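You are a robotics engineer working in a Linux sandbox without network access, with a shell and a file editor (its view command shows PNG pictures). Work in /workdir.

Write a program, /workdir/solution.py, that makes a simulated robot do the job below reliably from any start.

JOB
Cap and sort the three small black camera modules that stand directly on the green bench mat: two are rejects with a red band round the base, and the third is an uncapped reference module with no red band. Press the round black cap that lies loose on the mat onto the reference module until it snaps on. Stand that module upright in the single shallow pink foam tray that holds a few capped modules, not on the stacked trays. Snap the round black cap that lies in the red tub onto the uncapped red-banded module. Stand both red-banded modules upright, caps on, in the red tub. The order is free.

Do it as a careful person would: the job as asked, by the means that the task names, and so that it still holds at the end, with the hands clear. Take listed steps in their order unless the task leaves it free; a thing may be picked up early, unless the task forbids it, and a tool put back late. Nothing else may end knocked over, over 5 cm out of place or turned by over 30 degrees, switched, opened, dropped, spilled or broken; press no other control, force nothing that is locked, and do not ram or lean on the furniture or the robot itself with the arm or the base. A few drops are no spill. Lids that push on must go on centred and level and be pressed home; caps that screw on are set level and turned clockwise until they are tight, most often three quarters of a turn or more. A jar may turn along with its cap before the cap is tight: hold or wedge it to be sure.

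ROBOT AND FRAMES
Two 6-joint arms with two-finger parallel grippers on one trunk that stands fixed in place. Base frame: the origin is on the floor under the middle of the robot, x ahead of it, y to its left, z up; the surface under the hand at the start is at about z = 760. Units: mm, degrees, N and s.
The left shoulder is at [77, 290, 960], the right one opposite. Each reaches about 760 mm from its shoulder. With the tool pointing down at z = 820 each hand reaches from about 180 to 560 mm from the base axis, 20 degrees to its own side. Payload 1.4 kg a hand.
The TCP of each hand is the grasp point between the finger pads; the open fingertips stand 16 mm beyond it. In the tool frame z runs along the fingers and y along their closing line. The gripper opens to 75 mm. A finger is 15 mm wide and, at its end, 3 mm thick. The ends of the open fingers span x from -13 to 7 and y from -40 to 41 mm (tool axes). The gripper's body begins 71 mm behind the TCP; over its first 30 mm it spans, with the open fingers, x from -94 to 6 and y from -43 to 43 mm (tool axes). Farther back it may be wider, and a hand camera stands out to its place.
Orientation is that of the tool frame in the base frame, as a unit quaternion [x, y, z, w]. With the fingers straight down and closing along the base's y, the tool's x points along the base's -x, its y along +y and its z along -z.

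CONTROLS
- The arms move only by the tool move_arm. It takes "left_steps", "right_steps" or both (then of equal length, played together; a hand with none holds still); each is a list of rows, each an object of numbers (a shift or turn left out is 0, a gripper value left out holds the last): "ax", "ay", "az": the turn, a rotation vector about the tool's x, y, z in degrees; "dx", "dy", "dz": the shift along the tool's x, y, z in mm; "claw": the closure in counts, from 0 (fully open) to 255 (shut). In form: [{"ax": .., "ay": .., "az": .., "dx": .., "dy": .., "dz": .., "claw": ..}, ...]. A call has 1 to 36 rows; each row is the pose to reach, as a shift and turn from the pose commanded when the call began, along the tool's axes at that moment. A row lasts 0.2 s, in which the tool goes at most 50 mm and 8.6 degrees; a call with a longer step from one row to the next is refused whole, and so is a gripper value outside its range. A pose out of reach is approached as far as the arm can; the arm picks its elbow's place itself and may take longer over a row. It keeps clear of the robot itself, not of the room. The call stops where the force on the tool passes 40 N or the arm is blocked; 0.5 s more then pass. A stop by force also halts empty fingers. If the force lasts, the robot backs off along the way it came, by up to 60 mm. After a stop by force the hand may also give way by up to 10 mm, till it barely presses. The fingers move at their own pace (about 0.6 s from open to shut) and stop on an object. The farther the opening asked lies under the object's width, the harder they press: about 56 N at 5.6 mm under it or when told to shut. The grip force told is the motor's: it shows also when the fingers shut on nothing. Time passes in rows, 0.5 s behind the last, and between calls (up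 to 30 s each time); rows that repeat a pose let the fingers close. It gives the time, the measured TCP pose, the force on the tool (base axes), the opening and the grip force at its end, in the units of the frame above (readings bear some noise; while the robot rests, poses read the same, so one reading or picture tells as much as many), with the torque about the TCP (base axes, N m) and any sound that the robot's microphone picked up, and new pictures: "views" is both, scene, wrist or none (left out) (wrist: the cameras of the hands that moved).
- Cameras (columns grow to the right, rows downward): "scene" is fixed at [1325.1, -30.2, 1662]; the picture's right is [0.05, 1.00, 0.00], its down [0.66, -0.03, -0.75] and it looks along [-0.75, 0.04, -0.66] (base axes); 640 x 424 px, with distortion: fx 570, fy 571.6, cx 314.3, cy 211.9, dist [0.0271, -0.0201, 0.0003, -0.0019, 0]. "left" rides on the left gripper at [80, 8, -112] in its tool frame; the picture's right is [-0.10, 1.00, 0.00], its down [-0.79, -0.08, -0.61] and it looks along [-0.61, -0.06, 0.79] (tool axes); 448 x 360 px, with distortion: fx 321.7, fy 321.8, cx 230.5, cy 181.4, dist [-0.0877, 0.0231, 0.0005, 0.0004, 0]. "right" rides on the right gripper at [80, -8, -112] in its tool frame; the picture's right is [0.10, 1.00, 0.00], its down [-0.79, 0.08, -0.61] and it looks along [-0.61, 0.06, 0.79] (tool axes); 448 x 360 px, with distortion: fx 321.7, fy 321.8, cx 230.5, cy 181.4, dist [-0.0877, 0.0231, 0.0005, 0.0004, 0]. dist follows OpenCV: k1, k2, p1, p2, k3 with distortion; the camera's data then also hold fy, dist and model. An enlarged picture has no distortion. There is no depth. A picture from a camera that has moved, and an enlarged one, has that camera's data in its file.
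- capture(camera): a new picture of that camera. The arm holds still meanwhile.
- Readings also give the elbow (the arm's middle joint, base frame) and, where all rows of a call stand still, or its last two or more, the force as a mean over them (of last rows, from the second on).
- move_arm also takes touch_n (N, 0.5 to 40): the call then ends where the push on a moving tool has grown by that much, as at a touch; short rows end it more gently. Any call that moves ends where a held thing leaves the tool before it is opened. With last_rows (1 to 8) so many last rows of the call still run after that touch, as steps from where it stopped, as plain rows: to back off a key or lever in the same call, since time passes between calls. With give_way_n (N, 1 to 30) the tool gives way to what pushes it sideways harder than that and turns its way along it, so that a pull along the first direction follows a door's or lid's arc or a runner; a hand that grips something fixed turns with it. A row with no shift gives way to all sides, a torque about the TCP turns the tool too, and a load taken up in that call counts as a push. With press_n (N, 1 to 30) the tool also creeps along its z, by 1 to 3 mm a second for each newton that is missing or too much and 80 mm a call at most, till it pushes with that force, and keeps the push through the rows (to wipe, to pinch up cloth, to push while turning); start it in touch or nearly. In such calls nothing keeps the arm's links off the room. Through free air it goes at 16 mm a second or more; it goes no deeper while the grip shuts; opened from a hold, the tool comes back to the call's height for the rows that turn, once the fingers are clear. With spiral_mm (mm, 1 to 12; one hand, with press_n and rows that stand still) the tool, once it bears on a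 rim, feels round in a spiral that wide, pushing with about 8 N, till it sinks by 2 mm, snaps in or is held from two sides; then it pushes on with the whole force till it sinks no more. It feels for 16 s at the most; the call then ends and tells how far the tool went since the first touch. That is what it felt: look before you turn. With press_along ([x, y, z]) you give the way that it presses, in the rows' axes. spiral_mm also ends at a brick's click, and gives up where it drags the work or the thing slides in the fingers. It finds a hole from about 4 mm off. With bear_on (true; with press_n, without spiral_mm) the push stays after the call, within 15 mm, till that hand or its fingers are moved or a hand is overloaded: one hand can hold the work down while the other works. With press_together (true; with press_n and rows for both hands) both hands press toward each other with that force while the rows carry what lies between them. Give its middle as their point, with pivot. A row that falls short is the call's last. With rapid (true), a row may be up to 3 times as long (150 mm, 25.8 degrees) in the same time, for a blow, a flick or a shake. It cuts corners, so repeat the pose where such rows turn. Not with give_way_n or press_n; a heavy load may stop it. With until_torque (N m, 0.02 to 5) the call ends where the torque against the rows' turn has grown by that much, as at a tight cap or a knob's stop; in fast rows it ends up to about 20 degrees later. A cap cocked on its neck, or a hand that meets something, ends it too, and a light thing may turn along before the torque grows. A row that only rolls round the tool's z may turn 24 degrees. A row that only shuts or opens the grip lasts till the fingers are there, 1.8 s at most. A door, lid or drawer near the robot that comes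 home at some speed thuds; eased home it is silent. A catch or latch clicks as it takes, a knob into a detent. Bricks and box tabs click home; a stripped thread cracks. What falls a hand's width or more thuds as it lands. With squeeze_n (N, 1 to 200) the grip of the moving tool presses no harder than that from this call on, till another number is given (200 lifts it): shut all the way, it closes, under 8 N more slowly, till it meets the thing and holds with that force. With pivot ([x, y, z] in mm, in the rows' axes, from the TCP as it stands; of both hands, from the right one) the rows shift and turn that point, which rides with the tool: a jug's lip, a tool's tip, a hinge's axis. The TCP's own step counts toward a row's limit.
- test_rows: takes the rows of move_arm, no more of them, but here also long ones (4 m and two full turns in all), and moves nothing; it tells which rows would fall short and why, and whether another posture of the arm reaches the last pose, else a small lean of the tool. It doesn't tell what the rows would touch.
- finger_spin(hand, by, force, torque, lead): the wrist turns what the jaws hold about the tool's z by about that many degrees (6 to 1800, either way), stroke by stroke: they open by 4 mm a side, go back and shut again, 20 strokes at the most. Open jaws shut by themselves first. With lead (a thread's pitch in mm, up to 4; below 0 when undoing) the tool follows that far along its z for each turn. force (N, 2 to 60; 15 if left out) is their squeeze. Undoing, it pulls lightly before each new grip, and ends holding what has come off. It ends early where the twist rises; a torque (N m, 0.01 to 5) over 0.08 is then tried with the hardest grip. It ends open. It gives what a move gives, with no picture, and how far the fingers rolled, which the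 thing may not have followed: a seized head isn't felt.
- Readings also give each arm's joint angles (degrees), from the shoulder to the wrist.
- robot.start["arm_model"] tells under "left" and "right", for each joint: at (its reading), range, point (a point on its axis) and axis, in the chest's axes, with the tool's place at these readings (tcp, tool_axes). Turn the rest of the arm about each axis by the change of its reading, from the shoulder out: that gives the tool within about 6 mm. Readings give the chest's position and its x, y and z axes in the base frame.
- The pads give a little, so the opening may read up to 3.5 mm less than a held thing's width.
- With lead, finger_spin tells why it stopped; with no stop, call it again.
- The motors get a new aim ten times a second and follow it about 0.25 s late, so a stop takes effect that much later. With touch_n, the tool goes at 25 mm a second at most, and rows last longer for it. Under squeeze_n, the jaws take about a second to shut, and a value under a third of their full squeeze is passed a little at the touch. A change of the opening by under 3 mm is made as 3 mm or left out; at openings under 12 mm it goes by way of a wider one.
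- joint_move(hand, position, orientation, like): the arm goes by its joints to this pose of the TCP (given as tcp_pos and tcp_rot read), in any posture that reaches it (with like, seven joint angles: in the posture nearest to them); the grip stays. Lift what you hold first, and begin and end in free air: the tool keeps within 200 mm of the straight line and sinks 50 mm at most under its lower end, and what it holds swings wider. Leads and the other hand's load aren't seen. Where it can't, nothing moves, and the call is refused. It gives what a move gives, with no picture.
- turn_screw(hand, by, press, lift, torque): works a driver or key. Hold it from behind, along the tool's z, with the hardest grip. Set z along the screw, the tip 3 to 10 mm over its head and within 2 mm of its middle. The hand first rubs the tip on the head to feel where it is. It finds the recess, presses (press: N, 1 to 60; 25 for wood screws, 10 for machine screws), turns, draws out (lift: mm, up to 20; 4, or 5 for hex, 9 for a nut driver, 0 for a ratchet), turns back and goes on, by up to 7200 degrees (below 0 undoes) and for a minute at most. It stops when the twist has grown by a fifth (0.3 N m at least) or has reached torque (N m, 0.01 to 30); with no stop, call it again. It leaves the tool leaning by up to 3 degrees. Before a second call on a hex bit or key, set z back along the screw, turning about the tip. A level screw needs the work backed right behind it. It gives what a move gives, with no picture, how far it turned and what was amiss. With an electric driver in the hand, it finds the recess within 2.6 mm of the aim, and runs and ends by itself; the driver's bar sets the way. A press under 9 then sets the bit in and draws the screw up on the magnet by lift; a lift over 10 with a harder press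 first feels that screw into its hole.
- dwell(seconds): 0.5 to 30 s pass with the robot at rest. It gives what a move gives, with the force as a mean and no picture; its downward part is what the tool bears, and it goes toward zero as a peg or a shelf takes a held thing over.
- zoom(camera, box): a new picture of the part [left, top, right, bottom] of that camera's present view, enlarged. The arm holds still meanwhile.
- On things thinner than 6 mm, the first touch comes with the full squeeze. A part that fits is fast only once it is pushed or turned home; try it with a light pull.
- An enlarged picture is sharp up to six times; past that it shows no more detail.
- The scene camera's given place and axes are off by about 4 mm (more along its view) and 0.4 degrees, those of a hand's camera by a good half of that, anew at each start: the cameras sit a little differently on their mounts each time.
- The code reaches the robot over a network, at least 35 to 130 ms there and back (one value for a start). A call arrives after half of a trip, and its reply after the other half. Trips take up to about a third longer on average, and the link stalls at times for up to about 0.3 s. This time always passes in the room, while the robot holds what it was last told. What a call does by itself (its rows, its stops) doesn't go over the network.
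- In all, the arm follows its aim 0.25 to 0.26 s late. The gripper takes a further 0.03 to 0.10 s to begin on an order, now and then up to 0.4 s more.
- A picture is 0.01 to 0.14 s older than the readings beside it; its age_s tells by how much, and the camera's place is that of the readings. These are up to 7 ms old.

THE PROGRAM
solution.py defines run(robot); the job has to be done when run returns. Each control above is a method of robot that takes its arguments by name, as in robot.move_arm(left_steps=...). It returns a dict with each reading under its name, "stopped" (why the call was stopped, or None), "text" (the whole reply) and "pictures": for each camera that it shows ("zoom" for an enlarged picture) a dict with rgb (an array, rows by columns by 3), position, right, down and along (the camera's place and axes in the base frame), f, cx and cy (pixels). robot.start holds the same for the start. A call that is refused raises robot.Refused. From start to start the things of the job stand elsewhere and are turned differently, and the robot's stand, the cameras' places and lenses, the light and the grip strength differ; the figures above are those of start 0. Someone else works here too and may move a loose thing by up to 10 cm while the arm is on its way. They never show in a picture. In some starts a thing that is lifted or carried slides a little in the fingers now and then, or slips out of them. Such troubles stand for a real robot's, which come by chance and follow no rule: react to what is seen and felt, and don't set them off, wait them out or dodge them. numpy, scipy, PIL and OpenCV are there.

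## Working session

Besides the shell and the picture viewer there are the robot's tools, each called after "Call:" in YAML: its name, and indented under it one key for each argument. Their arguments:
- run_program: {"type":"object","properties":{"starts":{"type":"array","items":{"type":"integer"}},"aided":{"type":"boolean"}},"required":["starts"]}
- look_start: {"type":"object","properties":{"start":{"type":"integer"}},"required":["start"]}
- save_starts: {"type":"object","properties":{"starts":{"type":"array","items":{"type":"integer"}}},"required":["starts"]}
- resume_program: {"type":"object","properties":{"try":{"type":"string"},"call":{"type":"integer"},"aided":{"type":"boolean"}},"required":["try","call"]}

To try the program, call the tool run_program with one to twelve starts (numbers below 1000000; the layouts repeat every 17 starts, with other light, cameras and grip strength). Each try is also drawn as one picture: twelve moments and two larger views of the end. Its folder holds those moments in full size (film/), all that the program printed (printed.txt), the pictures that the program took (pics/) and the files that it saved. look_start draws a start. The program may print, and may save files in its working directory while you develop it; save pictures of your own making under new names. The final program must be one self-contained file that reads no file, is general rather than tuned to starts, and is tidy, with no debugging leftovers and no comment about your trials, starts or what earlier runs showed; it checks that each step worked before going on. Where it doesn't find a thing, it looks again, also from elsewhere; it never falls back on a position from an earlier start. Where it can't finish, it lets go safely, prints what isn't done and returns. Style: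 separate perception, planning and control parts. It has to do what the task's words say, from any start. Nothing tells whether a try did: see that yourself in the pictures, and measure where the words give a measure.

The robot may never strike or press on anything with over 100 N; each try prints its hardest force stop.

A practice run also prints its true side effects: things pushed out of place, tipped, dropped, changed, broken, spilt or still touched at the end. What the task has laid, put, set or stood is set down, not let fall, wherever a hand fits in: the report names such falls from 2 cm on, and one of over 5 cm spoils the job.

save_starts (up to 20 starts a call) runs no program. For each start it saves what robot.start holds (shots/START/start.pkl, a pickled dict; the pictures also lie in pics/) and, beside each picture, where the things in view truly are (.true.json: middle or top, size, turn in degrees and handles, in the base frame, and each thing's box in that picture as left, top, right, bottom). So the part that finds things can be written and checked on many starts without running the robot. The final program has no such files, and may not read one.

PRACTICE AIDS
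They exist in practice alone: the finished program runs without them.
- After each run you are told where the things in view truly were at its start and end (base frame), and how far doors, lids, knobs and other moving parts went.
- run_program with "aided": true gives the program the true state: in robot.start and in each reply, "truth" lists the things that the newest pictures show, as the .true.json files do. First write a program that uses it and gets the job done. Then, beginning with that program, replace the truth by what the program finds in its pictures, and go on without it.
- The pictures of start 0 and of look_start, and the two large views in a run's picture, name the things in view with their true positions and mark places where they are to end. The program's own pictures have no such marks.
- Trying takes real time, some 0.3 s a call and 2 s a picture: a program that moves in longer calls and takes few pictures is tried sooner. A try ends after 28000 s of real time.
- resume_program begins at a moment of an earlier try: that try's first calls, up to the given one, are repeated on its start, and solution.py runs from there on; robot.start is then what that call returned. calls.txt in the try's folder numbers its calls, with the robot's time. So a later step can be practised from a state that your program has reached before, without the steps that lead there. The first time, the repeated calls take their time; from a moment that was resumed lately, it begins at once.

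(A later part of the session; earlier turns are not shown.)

```bash
cd /workdir; cat src/b_survey.py src/c_chain.py src/c_plan.py
```

```text
# --------------------------------------------------------------------------------------
# Perception: what stands where on the bench
# --------------------------------------------------------------------------------------

@dataclass(eq=False)
class Thing:
    """A cap (band None) or a module (band "red" or "white"), with or without its cap."""
    foot: np.ndarray
    band: str = None
    has_cap: bool = True
    upright: bool = True

    @property
    def kind(self):
        return (self.band, self.has_cap) if self.upright else None

    @property
    def on_mat(self):
        return self.foot[2] < MAT_Z + 1

    @property
    def height(self):
        return CAP_HEIGHT if self.band is None else CAP_SEAT + CAP_HEIGHT


LOOSE_CAP = None, True
BARE_REFERENCE, CAPPED_REFERENCE = ("white", False), ("white", True)
BARE_REJECT, CAPPED_REJECT = ("red", False), ("red", True)


@dataclass(eq=False)
class Box:
    """An open rectangular container that stands on the mat."""
    length: float
    width: float
    rim: float
    floor: float
    wall: float
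    taper: float             # how much the foot lies inside the rim
    foot: np.ndarray = None
    yaw: float = 0.0
    score: float = 0.0

    @property
    def axes(self):
        return np.c_[heading(self.yaw), heading(self.yaw + 90), UP]

    def outside(self, points):
        """How far points lie outside the rim, seen from above (below 0: inside)."""
        local = np.abs((points - self.foot) @ self.axes)[..., :2]
        return (local - [self.length / 2, self.width / 2]).max(-1)

    def corners(self):
        signs = np.array([[1, 1, 0], [1, -1, 0], [-1, -1, 0], [-1, 1, 0]])
        half = np.array([self.length / 2, self.width / 2, 0])
        return self.foot + np.r_[signs * (half - self.taper), signs * half + UP * self.rim] @ self.axes.T


TUB = Box(length=110, width=90, rim=35, floor=4, wall=6, taper=2)
TRAY = Box(length=435, width=380, rim=30, floor=8, wall=18, taper=0)


def redness(colours):
    return (colours[..., 0] - colours[..., 1:].max(-1)) / (colours.sum(-1) + 15)


def greenness(colours):
    return (2 * colours[..., 1] - colours[..., 0] - colours[..., 2]) / (colours.sum(-1) + 15)


def ground_grid(low, high, step, z):
    x, y = np.meshgrid(np.arange(low[0], high[0] + 1e-6, step), np.arange(low[1], high[1] + 1e-6, step),
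                       indexing="ij")
    return np.stack([x, y, np.full_like(x, z)], -1)


def find_box(view, model, low, high, yaws, least_redness=0.06):
    """The container's pose, with its middle between low and high, whose outline is red inside only."""
    colours = cv2.GaussianBlur(view.rgb.astype(np.float32), (0, 0), 0.6)
    red = np.clip((redness(colours) - least_redness) * 15, 0, 1)
    green = np.clip(-redness(colours) * 30, 0, 1) * np.clip(greenness(colours) * 30, 0, 1)
    half = np.array([model.length / 2, model.width / 2, 0])
    normals = np.repeat([[1, 0, 0], [0, 1, 0], [-1, 0, 0], [0, -1, 0]], 12, 0)
    rim = half * (normals + np.cross(UP, normals) * np.tile(np.linspace(-0.92, 0.92, 12), 4)[:, None])

    def tints(points):
        return np.moveaxis(sample(np.dstack([red, green]), view.project(points)), -1, 0) * view.shows(points)

    for step in (10.0, 3.0, 1.0):
        middles = ground_grid(low, high, step, low[2]).reshape(-1, 1, 3)
        gap = step + 2 / view.scale(middles.mean((0, 1)))
        best = replace(model, score=-1e9)
        for yaw in yaws:
            axes = replace(model, yaw=yaw).axes
            outward, points = normals @ axes.T, middles + rim @ axes.T
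            wall_seen = (((view.eye - points) * outward).sum(-1) > 0)[..., None]
            edge = points + np.where(wall_seen, -model.taper * outward, UP * model.rim)
            red_inside, green_inside = tints(edge - gap * outward)
            green_outside = tints(edge + gap * outward)[1]
            filling = tints(middles + 0.6 * rim @ axes.T + UP * model.rim)[0]
            scores = (0.8 * red_inside * green_outside - green_inside + 0.2 * filling).mean(1)
            k = scores.argmax()
            if scores[k] > best.score:
                best = replace(model, foot=middles[k, 0], yaw=yaw, score=scores[k])
        low, high = best.foot - [1.5 * step, 1.5 * step, 0], best.foot + [1.5 * step, 1.5 * step, 0]
        yaws = best.yaw + np.linspace(-1.5, 1.5, 9) * math.degrees(step / half[0])
    return best


def band_colours(view, module, beyond=False):
    """The colours on the near side of a module's band, or on the ground beyond it."""
    angle, height = np.meshgrid(np.radians(np.linspace(-60, 60, 25)), np.linspace(1.5, 5.5, 4))
    radial, height = np.stack([np.cos(angle), np.sin(angle), 0 * angle], -1), height[..., None]
    radius = MODULE.rings[0][0]
    points = (radius + 2 + height) * radial if beyond else radius * radial + height * UP
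    return view.colours(module.foot + points @ module.frame(view).T)


def band_colour(view, module):
    """"red" or "white" if a module at this pose over the mat shows its band, else None."""
    band, around = band_colours(view, module), band_colours(view, module, beyond=True)
    if np.mean(redness(band) > 0.15) > 0.5:
        return "red"
    grey = np.abs(greenness(band)) < max(0.05, 0.4 * np.median(greenness(around)))
    return "white" if np.mean(grey & (band.min(-1) > 0.9 * np.median(around.min(-1)))) > 0.5 else None


def shows_floor(colours, on_mat):
    """Which colours are those of the green mat or, if not on_mat, of a red or pink floor."""
    if on_mat:
        green = greenness(colours)
        return green > 0.3 * np.median(np.r_[0.04, green[green > 0.04]])
    red = redness(colours)
    bright = colours[..., 0] > 0.5 * np.median(np.r_[0, colours[red > 0.025][:, 0]])
    return red > np.where(bright, 0.025, 0.4)


def find_blobs(view, z, boxes=(), inside=None):
    """Points at height z where compact patches lie: on the mat beside boxes, or inside one."""
    scale = view.scale(view.ground(view.size / 2, z))
    colours = cv2.GaussianBlur(view.rgb.astype(np.float32), (0, 0), scale)
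    area = np.full(colours.shape[:2], inside is None, np.uint8)
    for box in boxes if inside is None else [inside]:
        outline = cv2.convexHull(view.project(box.corners()).astype(np.int32))
        cv2.fillConvexPoly(area, outline, int(box is inside))
    area = cv2.erode(area, disc(2 * scale))
    foreign = (~shows_floor(colours, inside is None)).astype(np.uint8)
    foreign = cv2.morphologyEx(foreign, cv2.MORPH_CLOSE, disc(3 * scale))
    shade = np.log(view.tone(0.8).sum(-1))
    edges = np.hypot(cv2.Sobel(shade, cv2.CV_32F, 1, 0), cv2.Sobel(shade, cv2.CV_32F, 0, 1)) / 8
    depth = cv2.distanceTransform(np.pad(foreign & area, 1), cv2.DIST_L2, 5)[1:-1, 1:-1] / scale
    rows, columns = np.indices(depth.shape)
    found = []
    while depth.max() > 5.5:
        v, u = np.unravel_index(depth.argmax(), depth.shape)
        distance = np.hypot(rows - v, columns - u) / scale
        ring = (np.abs(distance - 27) < 5) & (area > 0)
        if ring.any() and foreign[ring].mean() < 0.33 and np.quantile(edges[distance < 13], 0.85) > 0.06:
            found.append(view.ground((u, v), z + 7) - 7 * UP)
        depth[distance < max(19, depth[v, u])] = 0
    return found


def disc(radius):
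    return cv2.getStructuringElement(cv2.MORPH_ELLIPSE, (2 * int(radius) + 1,) * 2)


def enlarge(robot, camera, view, point, radius):
    """An enlarged picture, from a camera placed as in view, of a ball round the point."""
    half_height = np.clip(radius * view.scale(point), view.size[1] / 12, view.size[1] / 2)
    half = half_height * view.size / view.size[1]
    return enlarge_box(robot, camera, np.clip(view.project(point), half, view.size - half), half)


def enlarge_box(robot, camera, middle, half):
    box = [int(round(v)) for v in np.r_[middle - half, middle + half]]
    return View(robot.zoom(camera=camera, box=box)["pictures"]["zoom"])


def identify(view, point, axis_error=0.1):
    """The thing that an enlarged picture shows at a point of the mat."""
    cap, module = (fit_part(view, Fit(shape, point, UP), 13, axis_error=axis_error) for shape in (CAP, MODULE))
    band = band_colour(view, module)
    note("   ident", point, cap.score, module.score, band, band_colour(view, Fit(MODULE, cap.foot - CAP_SEAT * UP, UP)), keep("ident", view, a=cap, b=module))  #DBG
    if band and module.score > 0.18 and cap.score < 0.8 * module.score:
        return Thing(view.at_height(module.foot, point[2]), band, has_cap=False)
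    if cap.score > 0.24:
        under = Fit(MODULE, cap.foot - CAP_SEAT * UP, UP)
        band = band_colour(view, under)
        return Thing(view.at_height((under if band else cap).foot, point[2]), band)
    return Thing(point, upright=False)


def identify_inside(view, point, box):
    """The thing that a hand camera's enlarged picture shows at a point of a container's floor."""
    cap = fit_part(view, Fit(CAP, point + CAP_SEAT / 2 * UP, UP), 13)
    note("   inside", point, cap.foot - point, cap.score, np.degrees(cap.axis[:2]), keep("inside", view, a=cap))  #DBG
    if cap.score < GOOD_FIT or angle_between(cap.axis, UP) > 12:
        return Thing(point, upright=False)
    if box.length == TUB.length and cap.foot[2] < point[2] + CAP_SEAT / 2:
        return Thing(np.r_[cap.foot[:2], point[2]])
    band = band_colours(view, Fit(MODULE, cap.foot - CAP_SEAT * cap.axis, cap.axis))
    floor = view.colours(point + 22 * np.array([[heading(a) for a in range(0, 360, 10)]]))
    pale = np.median(band[..., 1]) > 0.6 * np.median(floor[..., 1]) and np.median(redness(band)) < 0.25
    note("   inside band", np.median(band, (0, 1)), np.median(floor, (0, 1)), np.median(redness(band)))  #DBG
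    return Thing(np.r_[cap.foot[:2], point[2]], "white" if pale else "red" if box.length == TUB.length else "black")


def outline_of(thing, foot, axis):
    """The part by which a thing is found: its cap, if it has one."""
    if not thing.has_cap:
        return Fit(MODULE, foot, axis)
    return Fit(CAP, foot + (CAP_SEAT if thing.band else 0.0) * axis, axis)


def likely_feet(view, thing, foot, radius, behind):
    """The few places within radius of a point where the picture looks most like a thing."""
    rated = []
    for shift in ground_grid([-radius, -radius], [radius, radius], radius / 2.5, 0.0).reshape(-1, 3):
        if np.linalg.norm(shift) <= radius and view.shows(foot + shift):
            guess = outline_of(thing, foot + shift, UP)
            match = match_outline(view, guess, radius / 3.5, 1, behind)[0]
            rated.append((match.score, np.r_[view.at_height(match.foot, guess.foot[2])[:2], foot[2]]))
    return distinct([place for _, place in sorted(rated, key=lambda pair: -pair[0])], 12, 3)


def distinct(points, gap, count):
    """The first few of some points that keep a gap from one another."""
    chosen = []
    for point in points:
        if all(apart(point, other) > gap for other in chosen):
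            chosen.append(point)
        if len(chosen) == count:
            break
    return chosen


def locate(view, thing, foot, axis, behind=None, axis_error=10.0, by_band=False):
    """The pose of a known thing within some millimetres of where it is expected, or None."""
    guess = outline_of(thing, foot, axis)
    fit = fit_part(view, guess, 8, behind, axis_error)
    found = Fit(MODULE, fit.foot - np.linalg.norm(guess.foot - foot) * fit.axis, fit.axis, fit.score)
    band = band_colour(view, found if thing.band else replace(found, foot=fit.foot - CAP_SEAT * fit.axis))
    note("   locate", thing.band, thing.has_cap, found.foot, "off", found.foot - foot, "tilt", np.degrees(fit.axis - axis)[:2], fit.score, band, keep("locate", view, a=fit))  #DBG
    return found if fit.score >= GOOD_FIT and (band == thing.band or not by_band) else None


def is_bare(view, spot, on_mat, radius):
    """Whether the picture shows only the mat, or a container's floor, round a spot."""
    points = spot + ground_grid([-radius, -radius], [radius, radius], 2.0, 0.0)
    inside = (np.linalg.norm(points - spot, axis=-1) <= radius) & view.shows(points)
    bare = shows_floor(cv2.blur(view.colours(points), (2, 2)), on_mat)[inside]
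    note("   bare", spot, inside.sum(), bare.mean(), keep("bare", view, spot=spot))  #DBG
    return inside.sum() > radius ** 2 / 2 and bare.mean() > 0.9


class Bench:
    """The tub, the tray and the things on the mat, as the scene camera sees them."""

    LOW = np.array([140.0, -420.0, MAT_Z])       # the part of the bench that the arms serve
    HIGH = np.array([520.0, 330.0, MAT_Z])

    def __init__(self, robot):
        self.view = View(robot.capture(camera="scene")["pictures"]["scene"])
        keep("scene", self.view)  #DBG
        self.tub = find_box(self.view, TUB, self.LOW, self.HIGH, np.arange(0, 180, 15), least_redness=0.27)
        self.tray = find_box(self.view, TRAY, self.LOW + [350, 120, 0], self.HIGH + [340, 0, 0],
                             np.arange(-18, 19, 3))
        if min(self.tub.score, self.tray.score) < 0.15:
            raise Trouble("the tub or the tray is not to be seen")
        self.things = []
        for point in self.blobs(robot):
            if all(apart(point, thing.foot) > 16 for thing in self.things):
                thing = identify(enlarge(robot, "scene", self.view, point, 60), point)
                if all(apart(thing.foot, other.foot) > 12 for other in self.things):
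                    self.things.append(thing)
        note("survey", self.tub.foot, self.tub.yaw, self.tub.score, self.tray.foot, self.tray.yaw, self.tray.score, [(t.foot[:2].round().tolist(), t.band, t.has_cap, t.upright) for t in self.things])  #DBG

    def blobs(self, robot):
        """Points of the mat where something may stand, from enlarged pictures that tile it."""
        view, area = self.view, ground_grid(self.LOW, self.HIGH, 20, MAT_Z).reshape(-1, 3)
        area = area[view.shows(area) & (self.tray.outside(area) > 0)]
        pixels, scale = view.project(area), view.scale(area.mean(0))
        half = view.size / 2 * min(scale / 1.3, 1.0)
        while len(pixels) > 6:
            middles = np.clip(pixels, half, view.size - half)
            shown = np.all(np.abs(pixels - middles[:, None]) < half - 18 * scale, -1)
            if not shown.any():
                break
            best = shown.sum(1).argmax()
            pixels = pixels[~shown[best]]
            tile = enlarge_box(robot, "scene", middles[best], half)
            keep("tile", tile)  #DBG
            yield from filter(self.serves, find_blobs(tile, MAT_Z, (self.tub, self.tray)))

    def shows(self, robot, module):
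        """Whether the scene camera sees a capped module at its place."""
        if not self.view.shows(module.foot, margin=10):
            return False
        view = enlarge(robot, "scene", self.view, module.foot, 60)
        fit = fit_part(view, outline_of(module, module.foot, UP), 25, axis_error=0.1)
        note("   shows", fit.foot - module.foot, fit.score, keep("shows", view, a=fit))  #DBG
        return fit.score > 0.2

    def serves(self, point):
        return np.all((point >= self.LOW)[:2] & (point <= self.HIGH)[:2])

    @property
    def boxes(self):
        """The containers and the room along the tray's left side, where the tall stack stands."""
        stack = replace(self.tray, length=self.tray.length + 240, rim=200, wall=self.tray.width,
                        foot=self.tray.foot + (self.tray.width + 15) * self.tray.axes[:, 1])
        return self.tub, self.tray, stack

    def box_at(self, point):
        return next((box for box in (self.tub, self.tray) if box.outside(point) < 0), None)

    def mat_share(self, point, radius):
        """How much of a circle round a point shows the green mat."""
        ring = point + radius * np.array([[heading(a) for a in range(0, 360, 10)]])
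        return np.mean((greenness(self.view.colours(ring)) > 0.02) & self.view.shows(ring))

    def find(self, *kinds):
        return [thing for kind in kinds for thing in self.things if thing.kind == kind]


# --------------------------------------------------------------------------------------
# Planning
# --------------------------------------------------------------------------------------

class Chain:
    """The kinematics of one arm."""

    JOINTS = [0, 1, 3, 4, 5, 6]
    WEIGHTS = np.array([1.0, 1.0, 1.0, 4.0, 4.0, 4.0])

    def __init__(self, start, side):
        model = start["arm_model"][side]
        chest, origin = np.array(start["chest axes"], float), np.array(start["chest position"], float)
        self.home = np.array(model["at"])[self.JOINTS]
        self.limits = np.array(model["range"])[self.JOINTS].T
        self.points = np.array(model["point"])[self.JOINTS] @ chest + origin
        self.axes = unit(np.array(model["axis"])[self.JOINTS] @ chest)
        self.tcp = np.array(model["tcp"]) @ chest + origin
        self.tool = Rotation.from_matrix((np.array(model["tool_axes"]) @ chest).T).as_matrix()
        self.shoulder = self.points[0]

    def forward(self, joints):
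        """The TCP, the tool's axes and their change (mm, degrees) per degree of each joint."""
        rotation, shift, points, axes = np.eye(3), np.zeros(3), [], []
        for axis, point, angle in zip(self.axes, self.points, np.radians(joints - self.home)):
            points.append(rotation @ point + shift)
            axes.append(rotation @ axis)
            rotation = rotation @ turn(axis * angle)
            shift = points[-1] - rotation @ point
        tcp, axes = rotation @ self.tcp + shift, np.array(axes)
        jacobian = np.r_[np.radians(np.cross(axes, tcp - np.array(points))).T, axes.T]
        return tcp, rotation @ self.tool, jacobian

    def solve(self, position, tool, joints):
        """Joint angles for a pose, and by how much they miss it."""
        for _ in range(60):
            tcp, axes, jacobian = self.forward(joints)
            error = np.r_[position - tcp, np.degrees(turn_vector(tool @ axes.T))] * self.WEIGHTS
            if np.abs(error).max() < 0.01:
                break
            jacobian = jacobian * self.WEIGHTS[:, None]
            step = np.linalg.solve(jacobian.T @ jacobian + 0.01 * np.eye(6), jacobian.T @ error)
            joints = np.clip(joints + step * min(1.0, 15 / max(np.abs(step).max(), 1e-9)), *self.limits)
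        return joints, np.linalg.norm(error)

    def torques(self, joints, force):
        """Joint torques (N m) that make the TCP push with a force."""
        return np.degrees(self.forward(joints)[2][:3]).T @ force / 1000

    def between(self, a, b):
        """Poses from joint angles a (left out) to b, in steps that a row allows."""
        (p, r, _), (q, s, _) = self.forward(a), self.forward(b)
        rows = math.ceil(max(np.linalg.norm(q - p) / 46,
                             math.degrees(np.linalg.norm(turn_vector(s @ r.T))) / 8, 1))
        return [self.forward(a + (b - a) * k / rows)[:2] for k in range(1, rows)] + [(q, s)]

    def bearing(self, point):
        return math.degrees(math.atan2(*(point - self.shoulder)[1::-1]))


def tool_axes(yaw, pitch=0.0):
    """Fingers down, the camera looking out along yaw, the fingers tipped that way by pitch."""
    return turn(math.radians(yaw) * UP) @ turn([0, -math.radians(pitch), 0]) @ np.diag([-1.0, 1.0, -1.0])


HANDY_REACH = 480.0      # from the shoulder, with the fingers nearly straight down
TRAY_PITCH = 34.0        # the fingers lean this far to reach into the tray ...
TRAY_REACH = 608.0       # ... and then get this far
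GRASP_OPENING = 42.0
RELEASE_OPENING = 35.0
CARRYING_SQUEEZE = 25.0
FULL_SQUEEZE = 200.0

# corners of a finger (x, y outward from the pad, z) and of the gripper's body, in the tool's axes
FINGER_HULL = np.array([(x, y, z) for back, thick, z in ((-6, 3, 16), (-19, 5, 0), (-30, 7, -10), (-42, 9, -22))
                        for x in (6, back / 2, back) for y in (0, thick)], float)
BODY_HULL = np.array(list(itertools.product((-94, -50, 6), (-45, -15, 15, 45), [-71])), float)


def reach(chain, point):
    return apart(point, chain.shoulder)


def awkwardness(chain, *points):
    """How far the worst of some points lies from where the arm works best."""
    return max(abs(reach(chain, point) - 320) for point in points)


def strain(chain, point, pitch):
    """How far a point lies outside the ring in which the arm works well with its fingers so pitched."""
    return max(250 + 4.5 * pitch - reach(chain, point), reach(chain, point) - 440 - 3 * pitch, 0)


def least_pitch(chain, *points):
    """How far the fingers must lean out so that the elbow stays bent at all the points."""
    return float(np.clip((max(reach(chain, point) for point in points) - 435) / 4, 0, 25))


def grasp_point(thing, foot, tool):
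    """Where the TCP must be to take a thing by its cap or, failing that, by its base.

    The fingertips stay above a cap's rim: in the joint below it they would prise the cap off.
    """
    if thing.band and thing.has_cap:
        return foot + (CAP_SEAT + 1.2) * UP - TIP * tool[:, 2]
    return foot + ((3.7 if thing.band else 4.5) + 5.4 * abs(tool[2, 0])) * UP - 13.2 * tool[:, 2]


def room(points, things, boxes):
    """The least sideways distance from some points to the things and walls at their height."""
    gaps = [np.full(len(points), 1e3)]
    for thing in things:
        gap = np.linalg.norm((points - thing.foot)[:, :2], axis=1) - (13 if thing.upright else 20)
        gaps.append(np.maximum(gap, 2 * (points[:, 2] - thing.foot[2] - thing.height)))
    for box in boxes:
        gap = np.abs(box.outside(points) + box.wall / 2) - box.wall / 2
        gaps.append(np.maximum(gap, 2 * (points[:, 2] - box.foot[2] - box.rim)))
    return np.min(gaps)


def hand_points(tcp, tool, opening):
    finger = FINGER_HULL + [0, opening / 2, 0]
    return tcp + np.r_[finger, finger * [1, -1, 1], BODY_HULL] @ tool.T


def can_pose(chain, position, tool):
    """Whether the joints reach a pose without coming near their ends."""
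    joints = chain.home.copy()
    joints[0] += chain.axes[0, 2] * (chain.bearing(position) - chain.bearing(chain.tcp))
    joints, miss = chain.solve(position, tool, joints)
    return miss < 0.5 and np.all((joints > chain.limits[0] + 4) & (joints < chain.limits[1] - 4))


def rated_poses(chain, thing, pitch, opening, things, boxes, liked_twist=0.0):
    """Poses of the hand at a thing, rated high where they are near a twist and leave the fingers room."""
    others = [other for other in things if apart(other.foot, thing.foot) > 8]
    options = []
    for twist in np.arange(-90, 91, 7.5):
        tool = tool_axes(chain.bearing(thing.foot) + twist, pitch)
        tcp = grasp_point(thing, thing.foot, tool)
        gap = room(hand_points(tcp, tool, opening), others, boxes)
        options.append((min(gap, 13) - abs(twist - liked_twist) / 20, tcp, tool))
    return sorted(options, key=lambda option: -option[0])


def grasp_options(chain, thing, pitch, opening, bench, liked_twist):
    for _, tcp, tool in rated_poses(chain, thing, pitch, opening, bench.things, bench.boxes, liked_twist):
        if can_pose(chain, tcp, tool) and can_pose(chain, tcp + 55 * UP, tool):
            yield tcp, tool


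def mat_spots(bench, near, cost):
    """Places on the bare mat, the best first; cost rates a place for the arms."""
    rated = []
    for spot in ground_grid(bench.LOW + [125, 0, 0], bench.HIGH, 12, MAT_Z).reshape(-1, 3):
        gap = min([apart(spot, thing.foot) - 13 for thing in bench.things]
                  + [box.outside(spot) - margin for box, margin in zip(bench.boxes, (0, 10, 40))])
        if gap > 26:
            rated.append((cost(spot) + 4 * max(55 - gap, 0) + 0.1 * apart(spot, near), spot))
    ordered = (spot for _, spot in sorted(rated, key=lambda pair: pair[0]))
    return distinct((spot for spot in ordered if bench.mat_share(spot, 30) > 0.7), 30, 6)


def tray_spots(chain, tray):
    """Places on the tray's floor in an arm's reach, those deepest in its open middle first."""
    local = ground_grid([-140, -110], [40, 110], 5, tray.floor).reshape(-1, 3)
    x, y = np.abs(local[:, :2]).T
    spots = tray.foot + local[np.argsort(np.maximum(x + 15, y) + 0.2 * (x + y))] @ tray.axes.T
    return distinct((spot for spot in spots if reach(chain, spot) <= TRAY_REACH), 35, 3)


def tub_spots(chain, module, pitch, bench):
    """Places on the tub's floor with most room; the first module goes to one end."""
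    tub = bench.tub
    others = [thing for thing in bench.things if bench.box_at(thing.foot) is tub]
    rated = []
    for x, y in itertools.product((-28, -14, 0, 14, 28), (-18, 0, 18)) if others else ((-24, 0), (24, 0)):
        spot = tub.foot + tub.axes @ [x, y, tub.floor]
        rating = rated_poses(chain, replace(module, foot=spot), pitch, RELEASE_OPENING, others, [tub])[0][0]
        gap = room(spot[None], others, [tub]) - 13
        if gap > 4:
            rated.append((min(rating, gap) + 0.05 * (rating + gap), spot))
    return distinct([spot for _, spot in sorted(rated, key=lambda pair: -pair[0])], 20, 2)


def lookout(chain, point):
    """A pose of the empty hand from which its camera sees the bench round a point."""
    bearing = chain.bearing(point)
    distance = np.clip(reach(chain, point) - 15, 250, 520)
    position = np.r_[(chain.shoulder + distance * heading(bearing))[:2], MAT_Z + TIP + 75]
    position[0] = max(position[0], 260)
    return position, tool_axes(bearing, least_pitch(chain, position))


def carry_height(start, goal, boxes):
    """How high over the mat the lowest part of hand or load must travel."""
    way = np.linspace(start, goal, 20)
    return 46.0 if any(box.outside(way).min() < 45 for box in boxes) else 36.0
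```

```bash
cd /workdir; cat src/d_control.py src/e_skills.py
```

```text
# --------------------------------------------------------------------------------------
# Control
# --------------------------------------------------------------------------------------

class Arm:
    """One soft arm with its hand camera.

    Poses are those of the readings, turned about the TCP by the lean that the hand
    camera has measured, so that z is truly upright.
    """

    FRICTION = np.array([0.22, 0.66, 0.42, 0.27, 0.30, 0.36])   # degrees a joint trails its aim
    STIFFNESS = np.array([80.0, 80.0, 80.0, 10.0, 10.0, 10.0])  # N m per radian

    def __init__(self, robot, side):
        self.robot, self.side = robot, side
        self.chain = Chain(robot.start, side)
        self.lens = View(robot.start["pictures"][side])
        self.lean = np.eye(3)
        self.mount = None                 # correction of the camera's place, tool axes
        self.offset = np.zeros(3)         # this arm's frame less the scene camera's
        self.load = None                  # the Thing in the fingers
        self.hold = None                  # its foot and axis, in the tool's axes
        self.sound = None                 # the last "snap" or "pop" of a cap
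        self.trail = np.array([-self.FRICTION, self.FRICTION])
        self.read(robot.start)
        self.lens.eye = (self.lens.eye - self.tcp) @ self.read_tool
        self.lens.axes = self.read_tool.T @ self.lens.axes
        self.aim = self.tcp, self.read_tool
        self.anchored = True

    def read(self, reply):
        self.tcp = np.array(reply[self.side + "_tcp_pos"], float)
        self.read_tool = Rotation.from_quat(reply[self.side + "_tcp_rot"]).as_matrix()
        self.joints = np.array(reply[self.side + "_joint angles"], float)[Chain.JOINTS]
        self.force = np.array(reply[self.side + "_wrist_force"], float)
        self.opening = reply[self.side + "_width"]
        self.sound = ([self.sound] + re.findall(r"\b(snap|pop)\b", reply["text"]))[-1]

    @property
    def tool(self):
        return self.lean @ self.read_tool

    def row(self, position, rotation):
        """A pose (in the readings' frame) as a shift and turn from the commanded one."""
        origin, axes = self.aim
        values = np.r_[(position - origin) @ axes, np.degrees(turn_vector(axes.T @ rotation))]
        return dict(zip(("dx", "dy", "dz", "ax", "ay", "az"), map(float, values)))

    def keeps_clear(self, position, tool):
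        """Whether the hand can come down to a pose, with some way to spare from the robot's body."""
        rows = [self.row(position + shift, self.lean.T @ tool) for shift in ([50, 0, 70], [-14, 0, -6])]
        return "the arm would meet" not in self.robot.test_rows(**{self.side + "_steps": rows})["text"]

    def send(self, poses, opening=None, **options):
        """Command a list of poses (in the readings' frame), one a row."""
        for first in range(0, len(poses), 36):
            claw = {} if opening is None else {"claw": round(255 * (1 - opening / FULL_OPENING))}
            rows = [{**self.row(*pose), **claw} for pose in poses[first:first + 36]]
            reply = self.robot.move_arm(**{self.side + "_steps": rows}, **options)
            self.read(reply)
            self.aim = poses[first + len(rows) - 1]
            log_move(self, reply)  #DBG
            if reply["stopped"] or "out of reach" in reply["text"]:
                self.aim, self.anchored = (self.tcp, self.read_tool), False
                raise Trouble(f"the {self.side} arm stopped short: {reply['stopped'] or 'out of reach'}")

    def anchor(self):
        """In free air, make the commanded pose known again after a call that stopped short."""
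        if self.anchored:
            return
        pose = self.tcp, self.read_tool
        try:
            self.read(self.robot.joint_move(
                hand=self.side, position=pose[0].tolist(),
                orientation=Rotation.from_matrix(pose[1]).as_quat().tolist()))
        except self.robot.Refused:
            return
        self.aim, self.anchored = pose, True

    def follow(self, path, opening=None, free=True, force=None):
        """Follow a list of poses, one a row, leading each joint by what friction holds it back."""
        joints = self.chain.solve(self.tcp, self.read_tool, self.joints)[0]
        last_aim = self.chain.solve(*self.aim, joints)[0]
        lead = np.clip(last_aim - joints, *self.trail)
        run = np.zeros(6)
        poses = []
        for position, tool in path:
            goal, miss = self.chain.solve(position, self.lean.T @ tool, joints)
            if miss > 1.0:
                raise Trouble(f"a pose is out of the {self.side} arm's reach")
            change, joints = goal - joints, goal
            lead = np.clip(lead + 6 * change, *self.trail)
            run = np.where(run * change < -1e-3, change, run + change)
            aim = goal + lead
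            if force is not None:
                aim = aim + np.degrees(self.chain.torques(goal, force) / self.STIFFNESS)
            poses += self.chain.between(last_aim, aim)
            last_aim = aim
        self.send(poses, opening)
        if free and self.anchored:
            lag = last_aim - self.chain.solve(self.tcp, self.read_tool, self.joints)[0]
            for j in np.flatnonzero(np.abs(run) > 0.8):
                way = int(run[j] > 0)
                seen = np.clip(lag[j] * np.sign(run[j]), 0.0, 2.5 * self.FRICTION[j])
                self.trail[way, j] += 0.3 * (seen * np.sign(run[j]) - self.trail[way, j])
        log_follow(self, path[-1])  #DBG

    def move(self, *stops, speed=120.0, **options):
        """Go in straight lines through the stops, each a TCP position and a tool orientation."""
        path, (position, tool) = [], (self.tcp, self.tool)
        for goal, goal_tool in stops:
            twist = turn_vector(goal_tool @ tool.T)
            rows = math.ceil(max(np.linalg.norm(goal - position) / (0.2 * speed),
                                 math.degrees(np.linalg.norm(twist)) / 5, 1))
            for share in np.arange(1, rows + 1) / rows:
                share -= 0.4 * math.sin(2 * math.pi * share) / (2 * math.pi)
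                path.append((position + share * (goal - position), turn(share * twist) @ tool))
            position, tool = goal, goal_tool
        self.follow(path, **options)

    def grip(self, opening, **options):
        self.send([self.aim] * 5, opening, **options)

    def correct(self, view):
        """Put a hand camera's picture into this arm's upright frame."""
        eye = view.eye - self.tcp - (0 if self.mount is None else self.read_tool @ self.mount)
        view.eye, view.axes = self.tcp + self.lean @ eye, self.lean @ view.axes
        return view

    def capture(self):
        return self.correct(View(self.robot.capture(camera=self.side)["pictures"][self.side]))

    def look(self, point, radius):
        """An enlarged picture of what lies within radius of a point."""
        local = (point - self.tcp) @ self.tool + (0 if self.mount is None else self.mount)
        return self.correct(enlarge(self.robot, self.side, self.lens, local, radius))

    def load_pose(self):
        """Where the foot of the held thing is, and how it points."""
        return self.tcp + self.tool @ self.hold[0], self.tool @ self.hold[1]

    @property
    def holds(self):
        """Whether the fingers stand as far apart as a cap or a module is wide."""
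        return 15 < self.opening < 29

    @property
    def load_pitch(self):
        """The pitch of the fingers at which the held thing is upright."""
        return math.degrees(math.atan2(-self.hold[1][0], -self.hold[1][2]))

    def note_hold(self, fit):
        self.hold = (fit.foot - self.tcp) @ self.tool, fit.axis @ self.tool

    def pose_for(self, foot, tool):
        """The pose near an orientation that stands the held thing upright at a point."""
        tool = turn_onto(tool @ self.hold[1], UP) @ tool
        return foot - tool @ self.hold[0], tool

    def give(self):
        """How far (mm) the soft joints let the hand rise for each newton that pushes it up."""
        return 1000 * np.sum(self.chain.torques(self.joints, UP) ** 2 / self.STIFFNESS)

    def level_by(self, fit):
        """Learn the hand's lean from a part that stands upright; returns its foot after that."""
        change = turn_onto(fit.axis, UP)
        self.lean = change @ self.lean
        return self.tcp + change @ (fit.foot - self.tcp)


def ahead(tool):
    """The level direction in which the hand's camera looks."""
    return unit(np.cross(tool[:, 1], UP))


def parking_place(arm):
    return arm.chain.shoulder * [1, 1.1, 0] + [170, 0, MAT_Z + 170]


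def is_parked(arm):
    return np.linalg.norm(arm.tcp - parking_place(arm)) < 15


def park(arm):
    """Lift the empty hand and take it aside, out of the scene camera's way."""
    home = parking_place(arm)
    if is_parked(arm):
        return
    stops = [(arm.tcp + UP * max(MAT_Z + 85 - arm.tcp[2], 0), arm.tool)]
    if reach(arm.chain, arm.tcp) > 400:
        inward = arm.chain.shoulder + 340 * heading(arm.chain.bearing(arm.tcp) - 15 * np.sign(home[1]))
        inward = np.array([max(inward[0], 280), inward[1], MAT_Z + 110])
        stops.append((inward, tool_axes(arm.chain.bearing(inward))))
    arm.move(*stops, (home, tool_axes(0)), speed=200)
    arm.anchor()


def travel(arm, position, tool, boxes, **options):
    """Go to a pose over the bench, high enough to clear what stands on the way."""
    hanging = max(TIP, 0 if arm.load is None else arm.tcp[2] - arm.load_pose()[0][2])
    level = MAT_Z + arm.offset[2] + hanging + carry_height(arm.tcp - arm.offset, position - arm.offset, boxes)
    if arm.tcp[2] < level - 4:
        arm.move((np.r_[arm.tcp[:2], level], arm.tool), speed=80)
    stops = [(np.r_[position[:2], max(level, position[2])], tool)]
    if position[2] < level - 1:
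        stops.append((position, tool))
    arm.move(*stops, **options)


def held_cap(arm, thing):
    """The load that may hide a part of a thing."""
    return None if arm.load in (None, thing) else outline_of(arm.load, *arm.load_pose())


def glimpse(arm, thing, foot, axis=UP, **options):
    """A thing's pose, if the hand's camera shows it within some millimetres of foot."""
    view = arm.look(foot + axis * thing.height / 2, 26)
    return locate(view, thing, foot, axis, held_cap(arm, thing), **options)


def sight(arm, thing, foot):
    fit = glimpse(arm, thing, foot)
    if fit is None:
        raise Trouble("a thing is not where it was seen")
    return fit


def pick_out(arm, thing, foot, radius):
    """Find a thing within radius of a point with the hand's camera."""
    view = arm.look(foot + UP * thing.height / 2, radius + 20)
    keep("wide", view)  #DBG
    for place in likely_feet(view, thing, foot, radius, held_cap(arm, thing)):
        fit = glimpse(arm, thing, place, by_band=thing.on_mat)
        if fit is not None and angle_between(fit.axis, UP) < 12:
            return fit
    raise Trouble("a thing is not where it was seen")


def check_hold(arm):
    """Make sure the load is still in the fingers; tells whether the picture shows how it sits there."""
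    if not arm.holds:
        raise Trouble("the fingers have lost their load")
    foot, axis = arm.load_pose()
    pads = arm.tcp + 12 * arm.tool[:, 2]
    view = arm.look(foot + axis * arm.load.height / 2, 26)
    for angle in (0, 15, -15, 30, -30, 45, -45):
        swing = turn(math.radians(angle) * arm.tool[:, 1])
        fit = locate(view, arm.load, pads + swing @ (foot - pads), swing @ axis)
        if fit is not None:
            arm.note_hold(fit)
            note("   hold", *arm.hold, arm.opening)  #DBG
            return True
    return False


def calibrate(arm):
    """Learn the camera's true place on the hand from where it sees the fingertips."""
    view = arm.look(arm.tcp + 8 * arm.tool[:, 2], 30)
    shift, score = fit_fingers(view, arm.tcp, arm.tool, arm.opening)
    note("   fingers", shift, score, keep("fingers", view))  #DBG
    if score > 0.65:
        arm.mount = shift


def adopt_offset(arm, offset):
    """Take over how the arm's frame lies to the scene camera's; a jump means that something was moved."""
    note("   offset", offset, "lean", np.degrees(turn_vector(arm.lean)))  #DBG
    jumped = arm.mount is not None and apart(offset, arm.offset) > 22
    arm.offset = (arm.offset + offset) / 2 if jumped else offset
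    if jumped:
        raise Trouble("a thing has been moved")


def close_in(arm, thing, tool, boxes):
    """Come down over a thing, finding it anew on the way; returns its foot."""
    def stand_off(foot, height, beyond):
        if arm.load is None:
            return foot + UP * (TIP + height), tool
        return arm.pose_for(foot + UP * height + beyond * ahead(tool), tool)

    foot = thing.foot + arm.offset
    travel(arm, *stand_off(foot, 44 if arm.load else 62, 22), boxes, opening=None if arm.load else FULL_OPENING)
    foot = arm.level_by(pick_out(arm, thing, foot, 45))
    adopt_offset(arm, foot - thing.foot)
    if arm.load is None:
        arm.move(stand_off(foot, 42, 0), opening=GRASP_OPENING, speed=60)
        if arm.mount is None:
            arm.grip(GRASP_OPENING)
            calibrate(arm)
    else:
        arm.move(stand_off(foot, 33, 11), speed=60)
    foot = arm.level_by(sight(arm, thing, foot))
    arm.offset = foot - thing.foot
    return foot


def take(arm, thing, foot, tool):
    """Lower the open fingers round a thing, grip it and lift it."""
    drift = np.zeros(3)
    for attempt in range(5):
        goal = grasp_point(thing, foot, tool) - drift
        arm.move((goal + 12 * UP, tool), (goal, tool), speed=40, free=False)
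        fit = sight(arm, thing, foot)
        foot = fit.foot
        miss = arm.tcp - grasp_point(thing, foot, tool)
        note("   grasp miss", miss @ tool)  #DBG
        if arm.tcp[2] - goal[2] > 5:
            raise Trouble("something is in the fingers' way")
        if np.all(np.abs(miss @ tool) < np.array([1.8, 3.5, 1.1]) * (1 + 0.2 * attempt)):
            break
        drift += 0.7 * (arm.tcp - goal - drift)
    else:
        raise Trouble("the fingers do not get round a thing")
    arm.note_hold(fit)
    arm.load, arm.sound = thing, None
    arm.grip(0, squeeze_n=CARRYING_SQUEEZE if thing.band else FULL_SQUEEZE)
    arm.hold[0][1] = 0.0
    reseat_cap(arm)
    arm.move((arm.tcp + 30 * UP, arm.tool), speed=60)
    check_hold(arm)


def lower_until_borne(arm, position, tool):
    """Go down to a pose, and on in small steps until the hand stays behind its aim."""
    margin = np.clip(2.0 * arm.give(), 4.5, 10)
    for depth in margin + np.arange(0, 30, 3):
        arm.move((position - depth * UP, tool), speed=25, free=False)
        if arm.tcp[2] - (position[2] - depth) > 0.85 * margin:
            return
    raise Trouble("the load finds no ground")


def release(arm, opening=RELEASE_OPENING):
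    """Take the push off, open the fingers and draw them straight up."""
    arm.follow([(arm.tcp + 0.3 * UP, arm.tool)], free=False)
    arm.grip(opening)
    arm.load = None
    arm.move((arm.tcp + 30 * UP, arm.tool), speed=50)


def set_down(arm, spot, tool, boxes, clearance=20.0):
    """Stand the held thing on a spot, if it is bare that far round; returns the thing as it then stands."""
    on_mat, spot = spot[2] < MAT_Z + 1, spot + arm.offset
    high = UP * (MAT_Z + 44 + arm.offset[2] - spot[2])
    travel(arm, *arm.pose_for(spot + high + max(15 - arm.load_pitch, 0) * ahead(tool), tool), boxes)
    if not is_bare(arm.look(spot, 45), spot, on_mat, clearance):
        return None
    check_hold(arm)
    arm.move(arm.pose_for(spot + high - 2 * UP, tool), arm.pose_for(spot + 12 * UP, tool), speed=50)
    check_hold(arm)
    lower_until_borne(arm, *arm.pose_for(spot, tool))
    reseat_cap(arm)
    thing, (foot, axis) = arm.load, arm.load_pose()
    note("   down at", foot - spot, np.degrees(axis[:2]))  #DBG
    release(arm)
    fit = sight(arm, thing, foot)
    if angle_between(fit.axis, UP) > 8:
        raise Trouble("a thing does not stand upright")
    return replace(thing, foot=np.r_[fit.foot[:2], spot[2]] - arm.offset)


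def put_down_here(arm):
    """Lower a load onto what lies below it, and let go."""
    if arm.load is not None and arm.holds:
        foot = np.r_[arm.load_pose()[0][:2], MAT_Z + arm.offset[2] + TRAY.floor]
        lower_until_borne(arm, *arm.pose_for(foot, arm.tool))
        release(arm)


def measure_pair(arm, foot):
    """See the held cap and the module under it in one picture; returns the module's foot."""
    rim, axis = arm.load_pose()
    view = arm.look((rim + foot) / 2 + 5 * UP, 24)
    cap = fit_part(view, Fit(CAP, rim, axis), 5)
    module = fit_part(view, Fit(MODULE, foot, UP), 4, behind=cap, axis_error=0.1)
    note("   pair", (cap.foot - module.foot) @ np.c_[ahead(arm.tool), np.cross(UP, ahead(arm.tool)), UP], "moved", module.foot - foot, "tilt", np.degrees(cap.axis[:2]), cap.score, module.score, keep("pair", view, a=cap, b=module))  #DBG
    if cap.score < GOOD_FIT:
        raise Trouble("the cap has turned in the fingers")
    arm.note_hold(cap)
    if module.score > 0.36 and abs(module.foot[2] - foot[2]) < 2.0:
        return view.at_height(module.foot, (module.foot[2] + foot[2]) / 2)
    return None


def slip_cap_over(arm, module, foot, tool):
    """Get the held cap over the lens turret, which it clears by well under a millimetre.

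    The joints stick and slip by more than that, so the hand comes in the same way again
    and again, aims off by its mean error, and touches down lightly only when it is on target.
    """
    def mean(errors):
        return sum(errors[-6:]) * np.array([1, 1, 0]) / (len(errors[-6:]) + 0.5)

    arrivals, slides, patience = [], [], 0
    run_up = 15 * UP - 8 * ahead(tool) + 10 * np.cross(UP, ahead(tool))
    for _ in range(70):
        target, axes = arm.pose_for(foot + TURRET_TOP * UP, tool)
        aim = target + 4 * UP - mean(slides) - mean(arrivals)
        arm.move((np.r_[arm.tcp[:2], aim[2] + 5], axes), (aim + run_up, axes), (aim, axes), speed=40, free=False)
        wanted, hover = aim + mean(arrivals), arm.tcp
        arrivals.append(hover - aim)
        if len(arrivals) == 1:
            seen = measure_pair(arm, foot)
            foot = foot if seen is None else seen
            continue
        patience += 1
        if apart(hover, wanted) > 0.5 + 0.15 * patience:
            continue
        patience = 0
        below = np.r_[hover[:2], target[2] - np.clip(2.0 * arm.give(), 4, 8)]
        arm.move((below, arm.tool), speed=30, free=False)
        slides.append(arm.tcp - hover)
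        note("   touch", (arm.tcp - target) @ np.c_[ahead(tool), np.cross(UP, ahead(tool)), UP], "n", len(arrivals), len(slides))  #DBG
        if arm.tcp[2] < target[2] - 1:
            arm.move((np.r_[arm.tcp[:2], min(below[2], arm.tcp[2]) - 3], arm.tool), speed=30, free=False)
            if arm.tcp[2] < target[2] - 3.2:
                return foot
        seen = measure_pair(arm, foot)
        if seen is None:
            arm.move((arm.tcp + 14 * UP, axes), arm.pose_for(foot + 33 * UP + 11 * ahead(tool), tool), speed=40)
            seen = sight(arm, module, foot).foot
        foot = seen
    raise Trouble("the cap does not find its seat")


def press_home(arm, position, tool):
    """Push the held cap straight down, harder step by step, till it snaps and a little beyond."""
    arm.sound, limit = None, 34
    for force in range(1, 35, 3):
        arm.follow([(position, tool)] * 2, free=False, force=-force * UP)
        note("   press", force, arm.tcp - position, arm.force)  #DBG
        if force >= limit or (force > 3 and abs(arm.tcp[2] - position[2] - 0.5) > 5.5):
            break
        if arm.sound == "snap":
            limit = min(limit, force + 6)
    arm.follow([(position + UP, tool)] * 2, free=False)


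def reseat_cap(arm):
    """If the cap of the held module has popped while it stands, grip it higher and press it on again."""
    for _ in range(2):
        if arm.sound == "pop":
            position, tool = arm.tcp + 1.5 * UP, arm.tool
            arm.grip(RELEASE_OPENING)
            arm.move((position + 10 * UP, tool), (position, tool), speed=40, free=False)
            arm.grip(0, squeeze_n=FULL_SQUEEZE)
            arm.hold = arm.hold[0] - 1.5 * UP @ tool, arm.hold[1]
            press_home(arm, arm.tcp - UP, tool)


def put_cap_on(arm, module, tool, boxes):
    """Snap the held cap onto a module; the hand ends holding the capped module in the air."""
    capped = replace(module, has_cap=True)
    for _ in range(2):
        foot = close_in(arm, module, tool, boxes)
        if not check_hold(arm):
            raise Trouble("the cap has turned in the fingers")
        foot = slip_cap_over(arm, module, foot, tool)
        press_home(arm, *arm.pose_for(np.r_[arm.load_pose()[0][:2], foot[2] + CAP_SEAT - 1], tool))
        reseat_cap(arm)
        arm.move((arm.tcp + 30 * UP, arm.tool), speed=50)
        rim, axis = arm.load_pose()
        fit = locate(arm.look(rim, 28), capped, rim - CAP_SEAT * axis, axis, by_band=True)
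        if fit is not None:
            arm.load = capped
            arm.note_hold(fit)
            return
    raise Trouble("the cap does not snap on")


def see_tub(arm, tub):
    """Find the tub under the hand's camera, and refer the arm's frame to it."""
    view, foot = arm.capture(), tub.foot + arm.offset
    seen = find_box(view, TUB, foot - [40, 40, 0], foot + [40, 40, 0], tub.yaw + np.arange(-30, 31, 10))
    seen = max((find_box(view, TUB, seen.foot + [-5, -5, z], seen.foot + [5, 5, z], [seen.yaw])
                for z in (-6, -3, 0, 3, 6, 9)), key=lambda box: box.score)
    note("   tub", seen.foot - foot, seen.yaw - tub.yaw, seen.score, keep("tub", view, box=seen.corners()))  #DBG
    if seen.score < 0.35 or abs(seen.yaw - tub.yaw) > 12:
        raise Trouble("the tub is not where it was seen")
    adopt_offset(arm, seen.foot - tub.foot + UP)
    tub.yaw = seen.yaw


def look_round(arm, point, bench):
    """The things near a point, on the mat or in the container there, as the hand's camera sees them."""
    box = bench.box_at(point)
    if box is bench.tub:
        point = box.foot
    position, tool = lookout(arm.chain, point)
    travel(arm, position + arm.offset, tool, bench.boxes, opening=FULL_OPENING)
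    if box is bench.tub:
        see_tub(arm, box)
    tub, tray = (replace(each, foot=each.foot + arm.offset) for each in (bench.tub, bench.tray))
    inside = None if box is None else tub if box is bench.tub else tray
    middle = np.r_[point[:2], MAT_Z + (box.floor if box else 0)] + arm.offset
    view = arm.look(middle, 85)
    keep("round", view)  #DBG
    things = []
    for blob in find_blobs(view, middle[2], (tub, tray), inside):
        on_floor = inside is None or inside.outside(blob) < -inside.wall - 4
        if on_floor and apart(blob, middle) < 110 and all(apart(blob, thing.foot) > 16 for thing in things):
            close = arm.look(blob + 7 * UP, 32)
            thing = identify(close, blob, axis_error=3.0) if box is None else identify_inside(close, blob, box)
            if all(apart(thing.foot, other.foot) > 12 for other in things):
                things.append(thing)
    note("   round", point, [(t.foot.round().tolist(), t.kind) for t in things])  #DBG
    return [replace(thing, foot=thing.foot - arm.offset) for thing in things]
```

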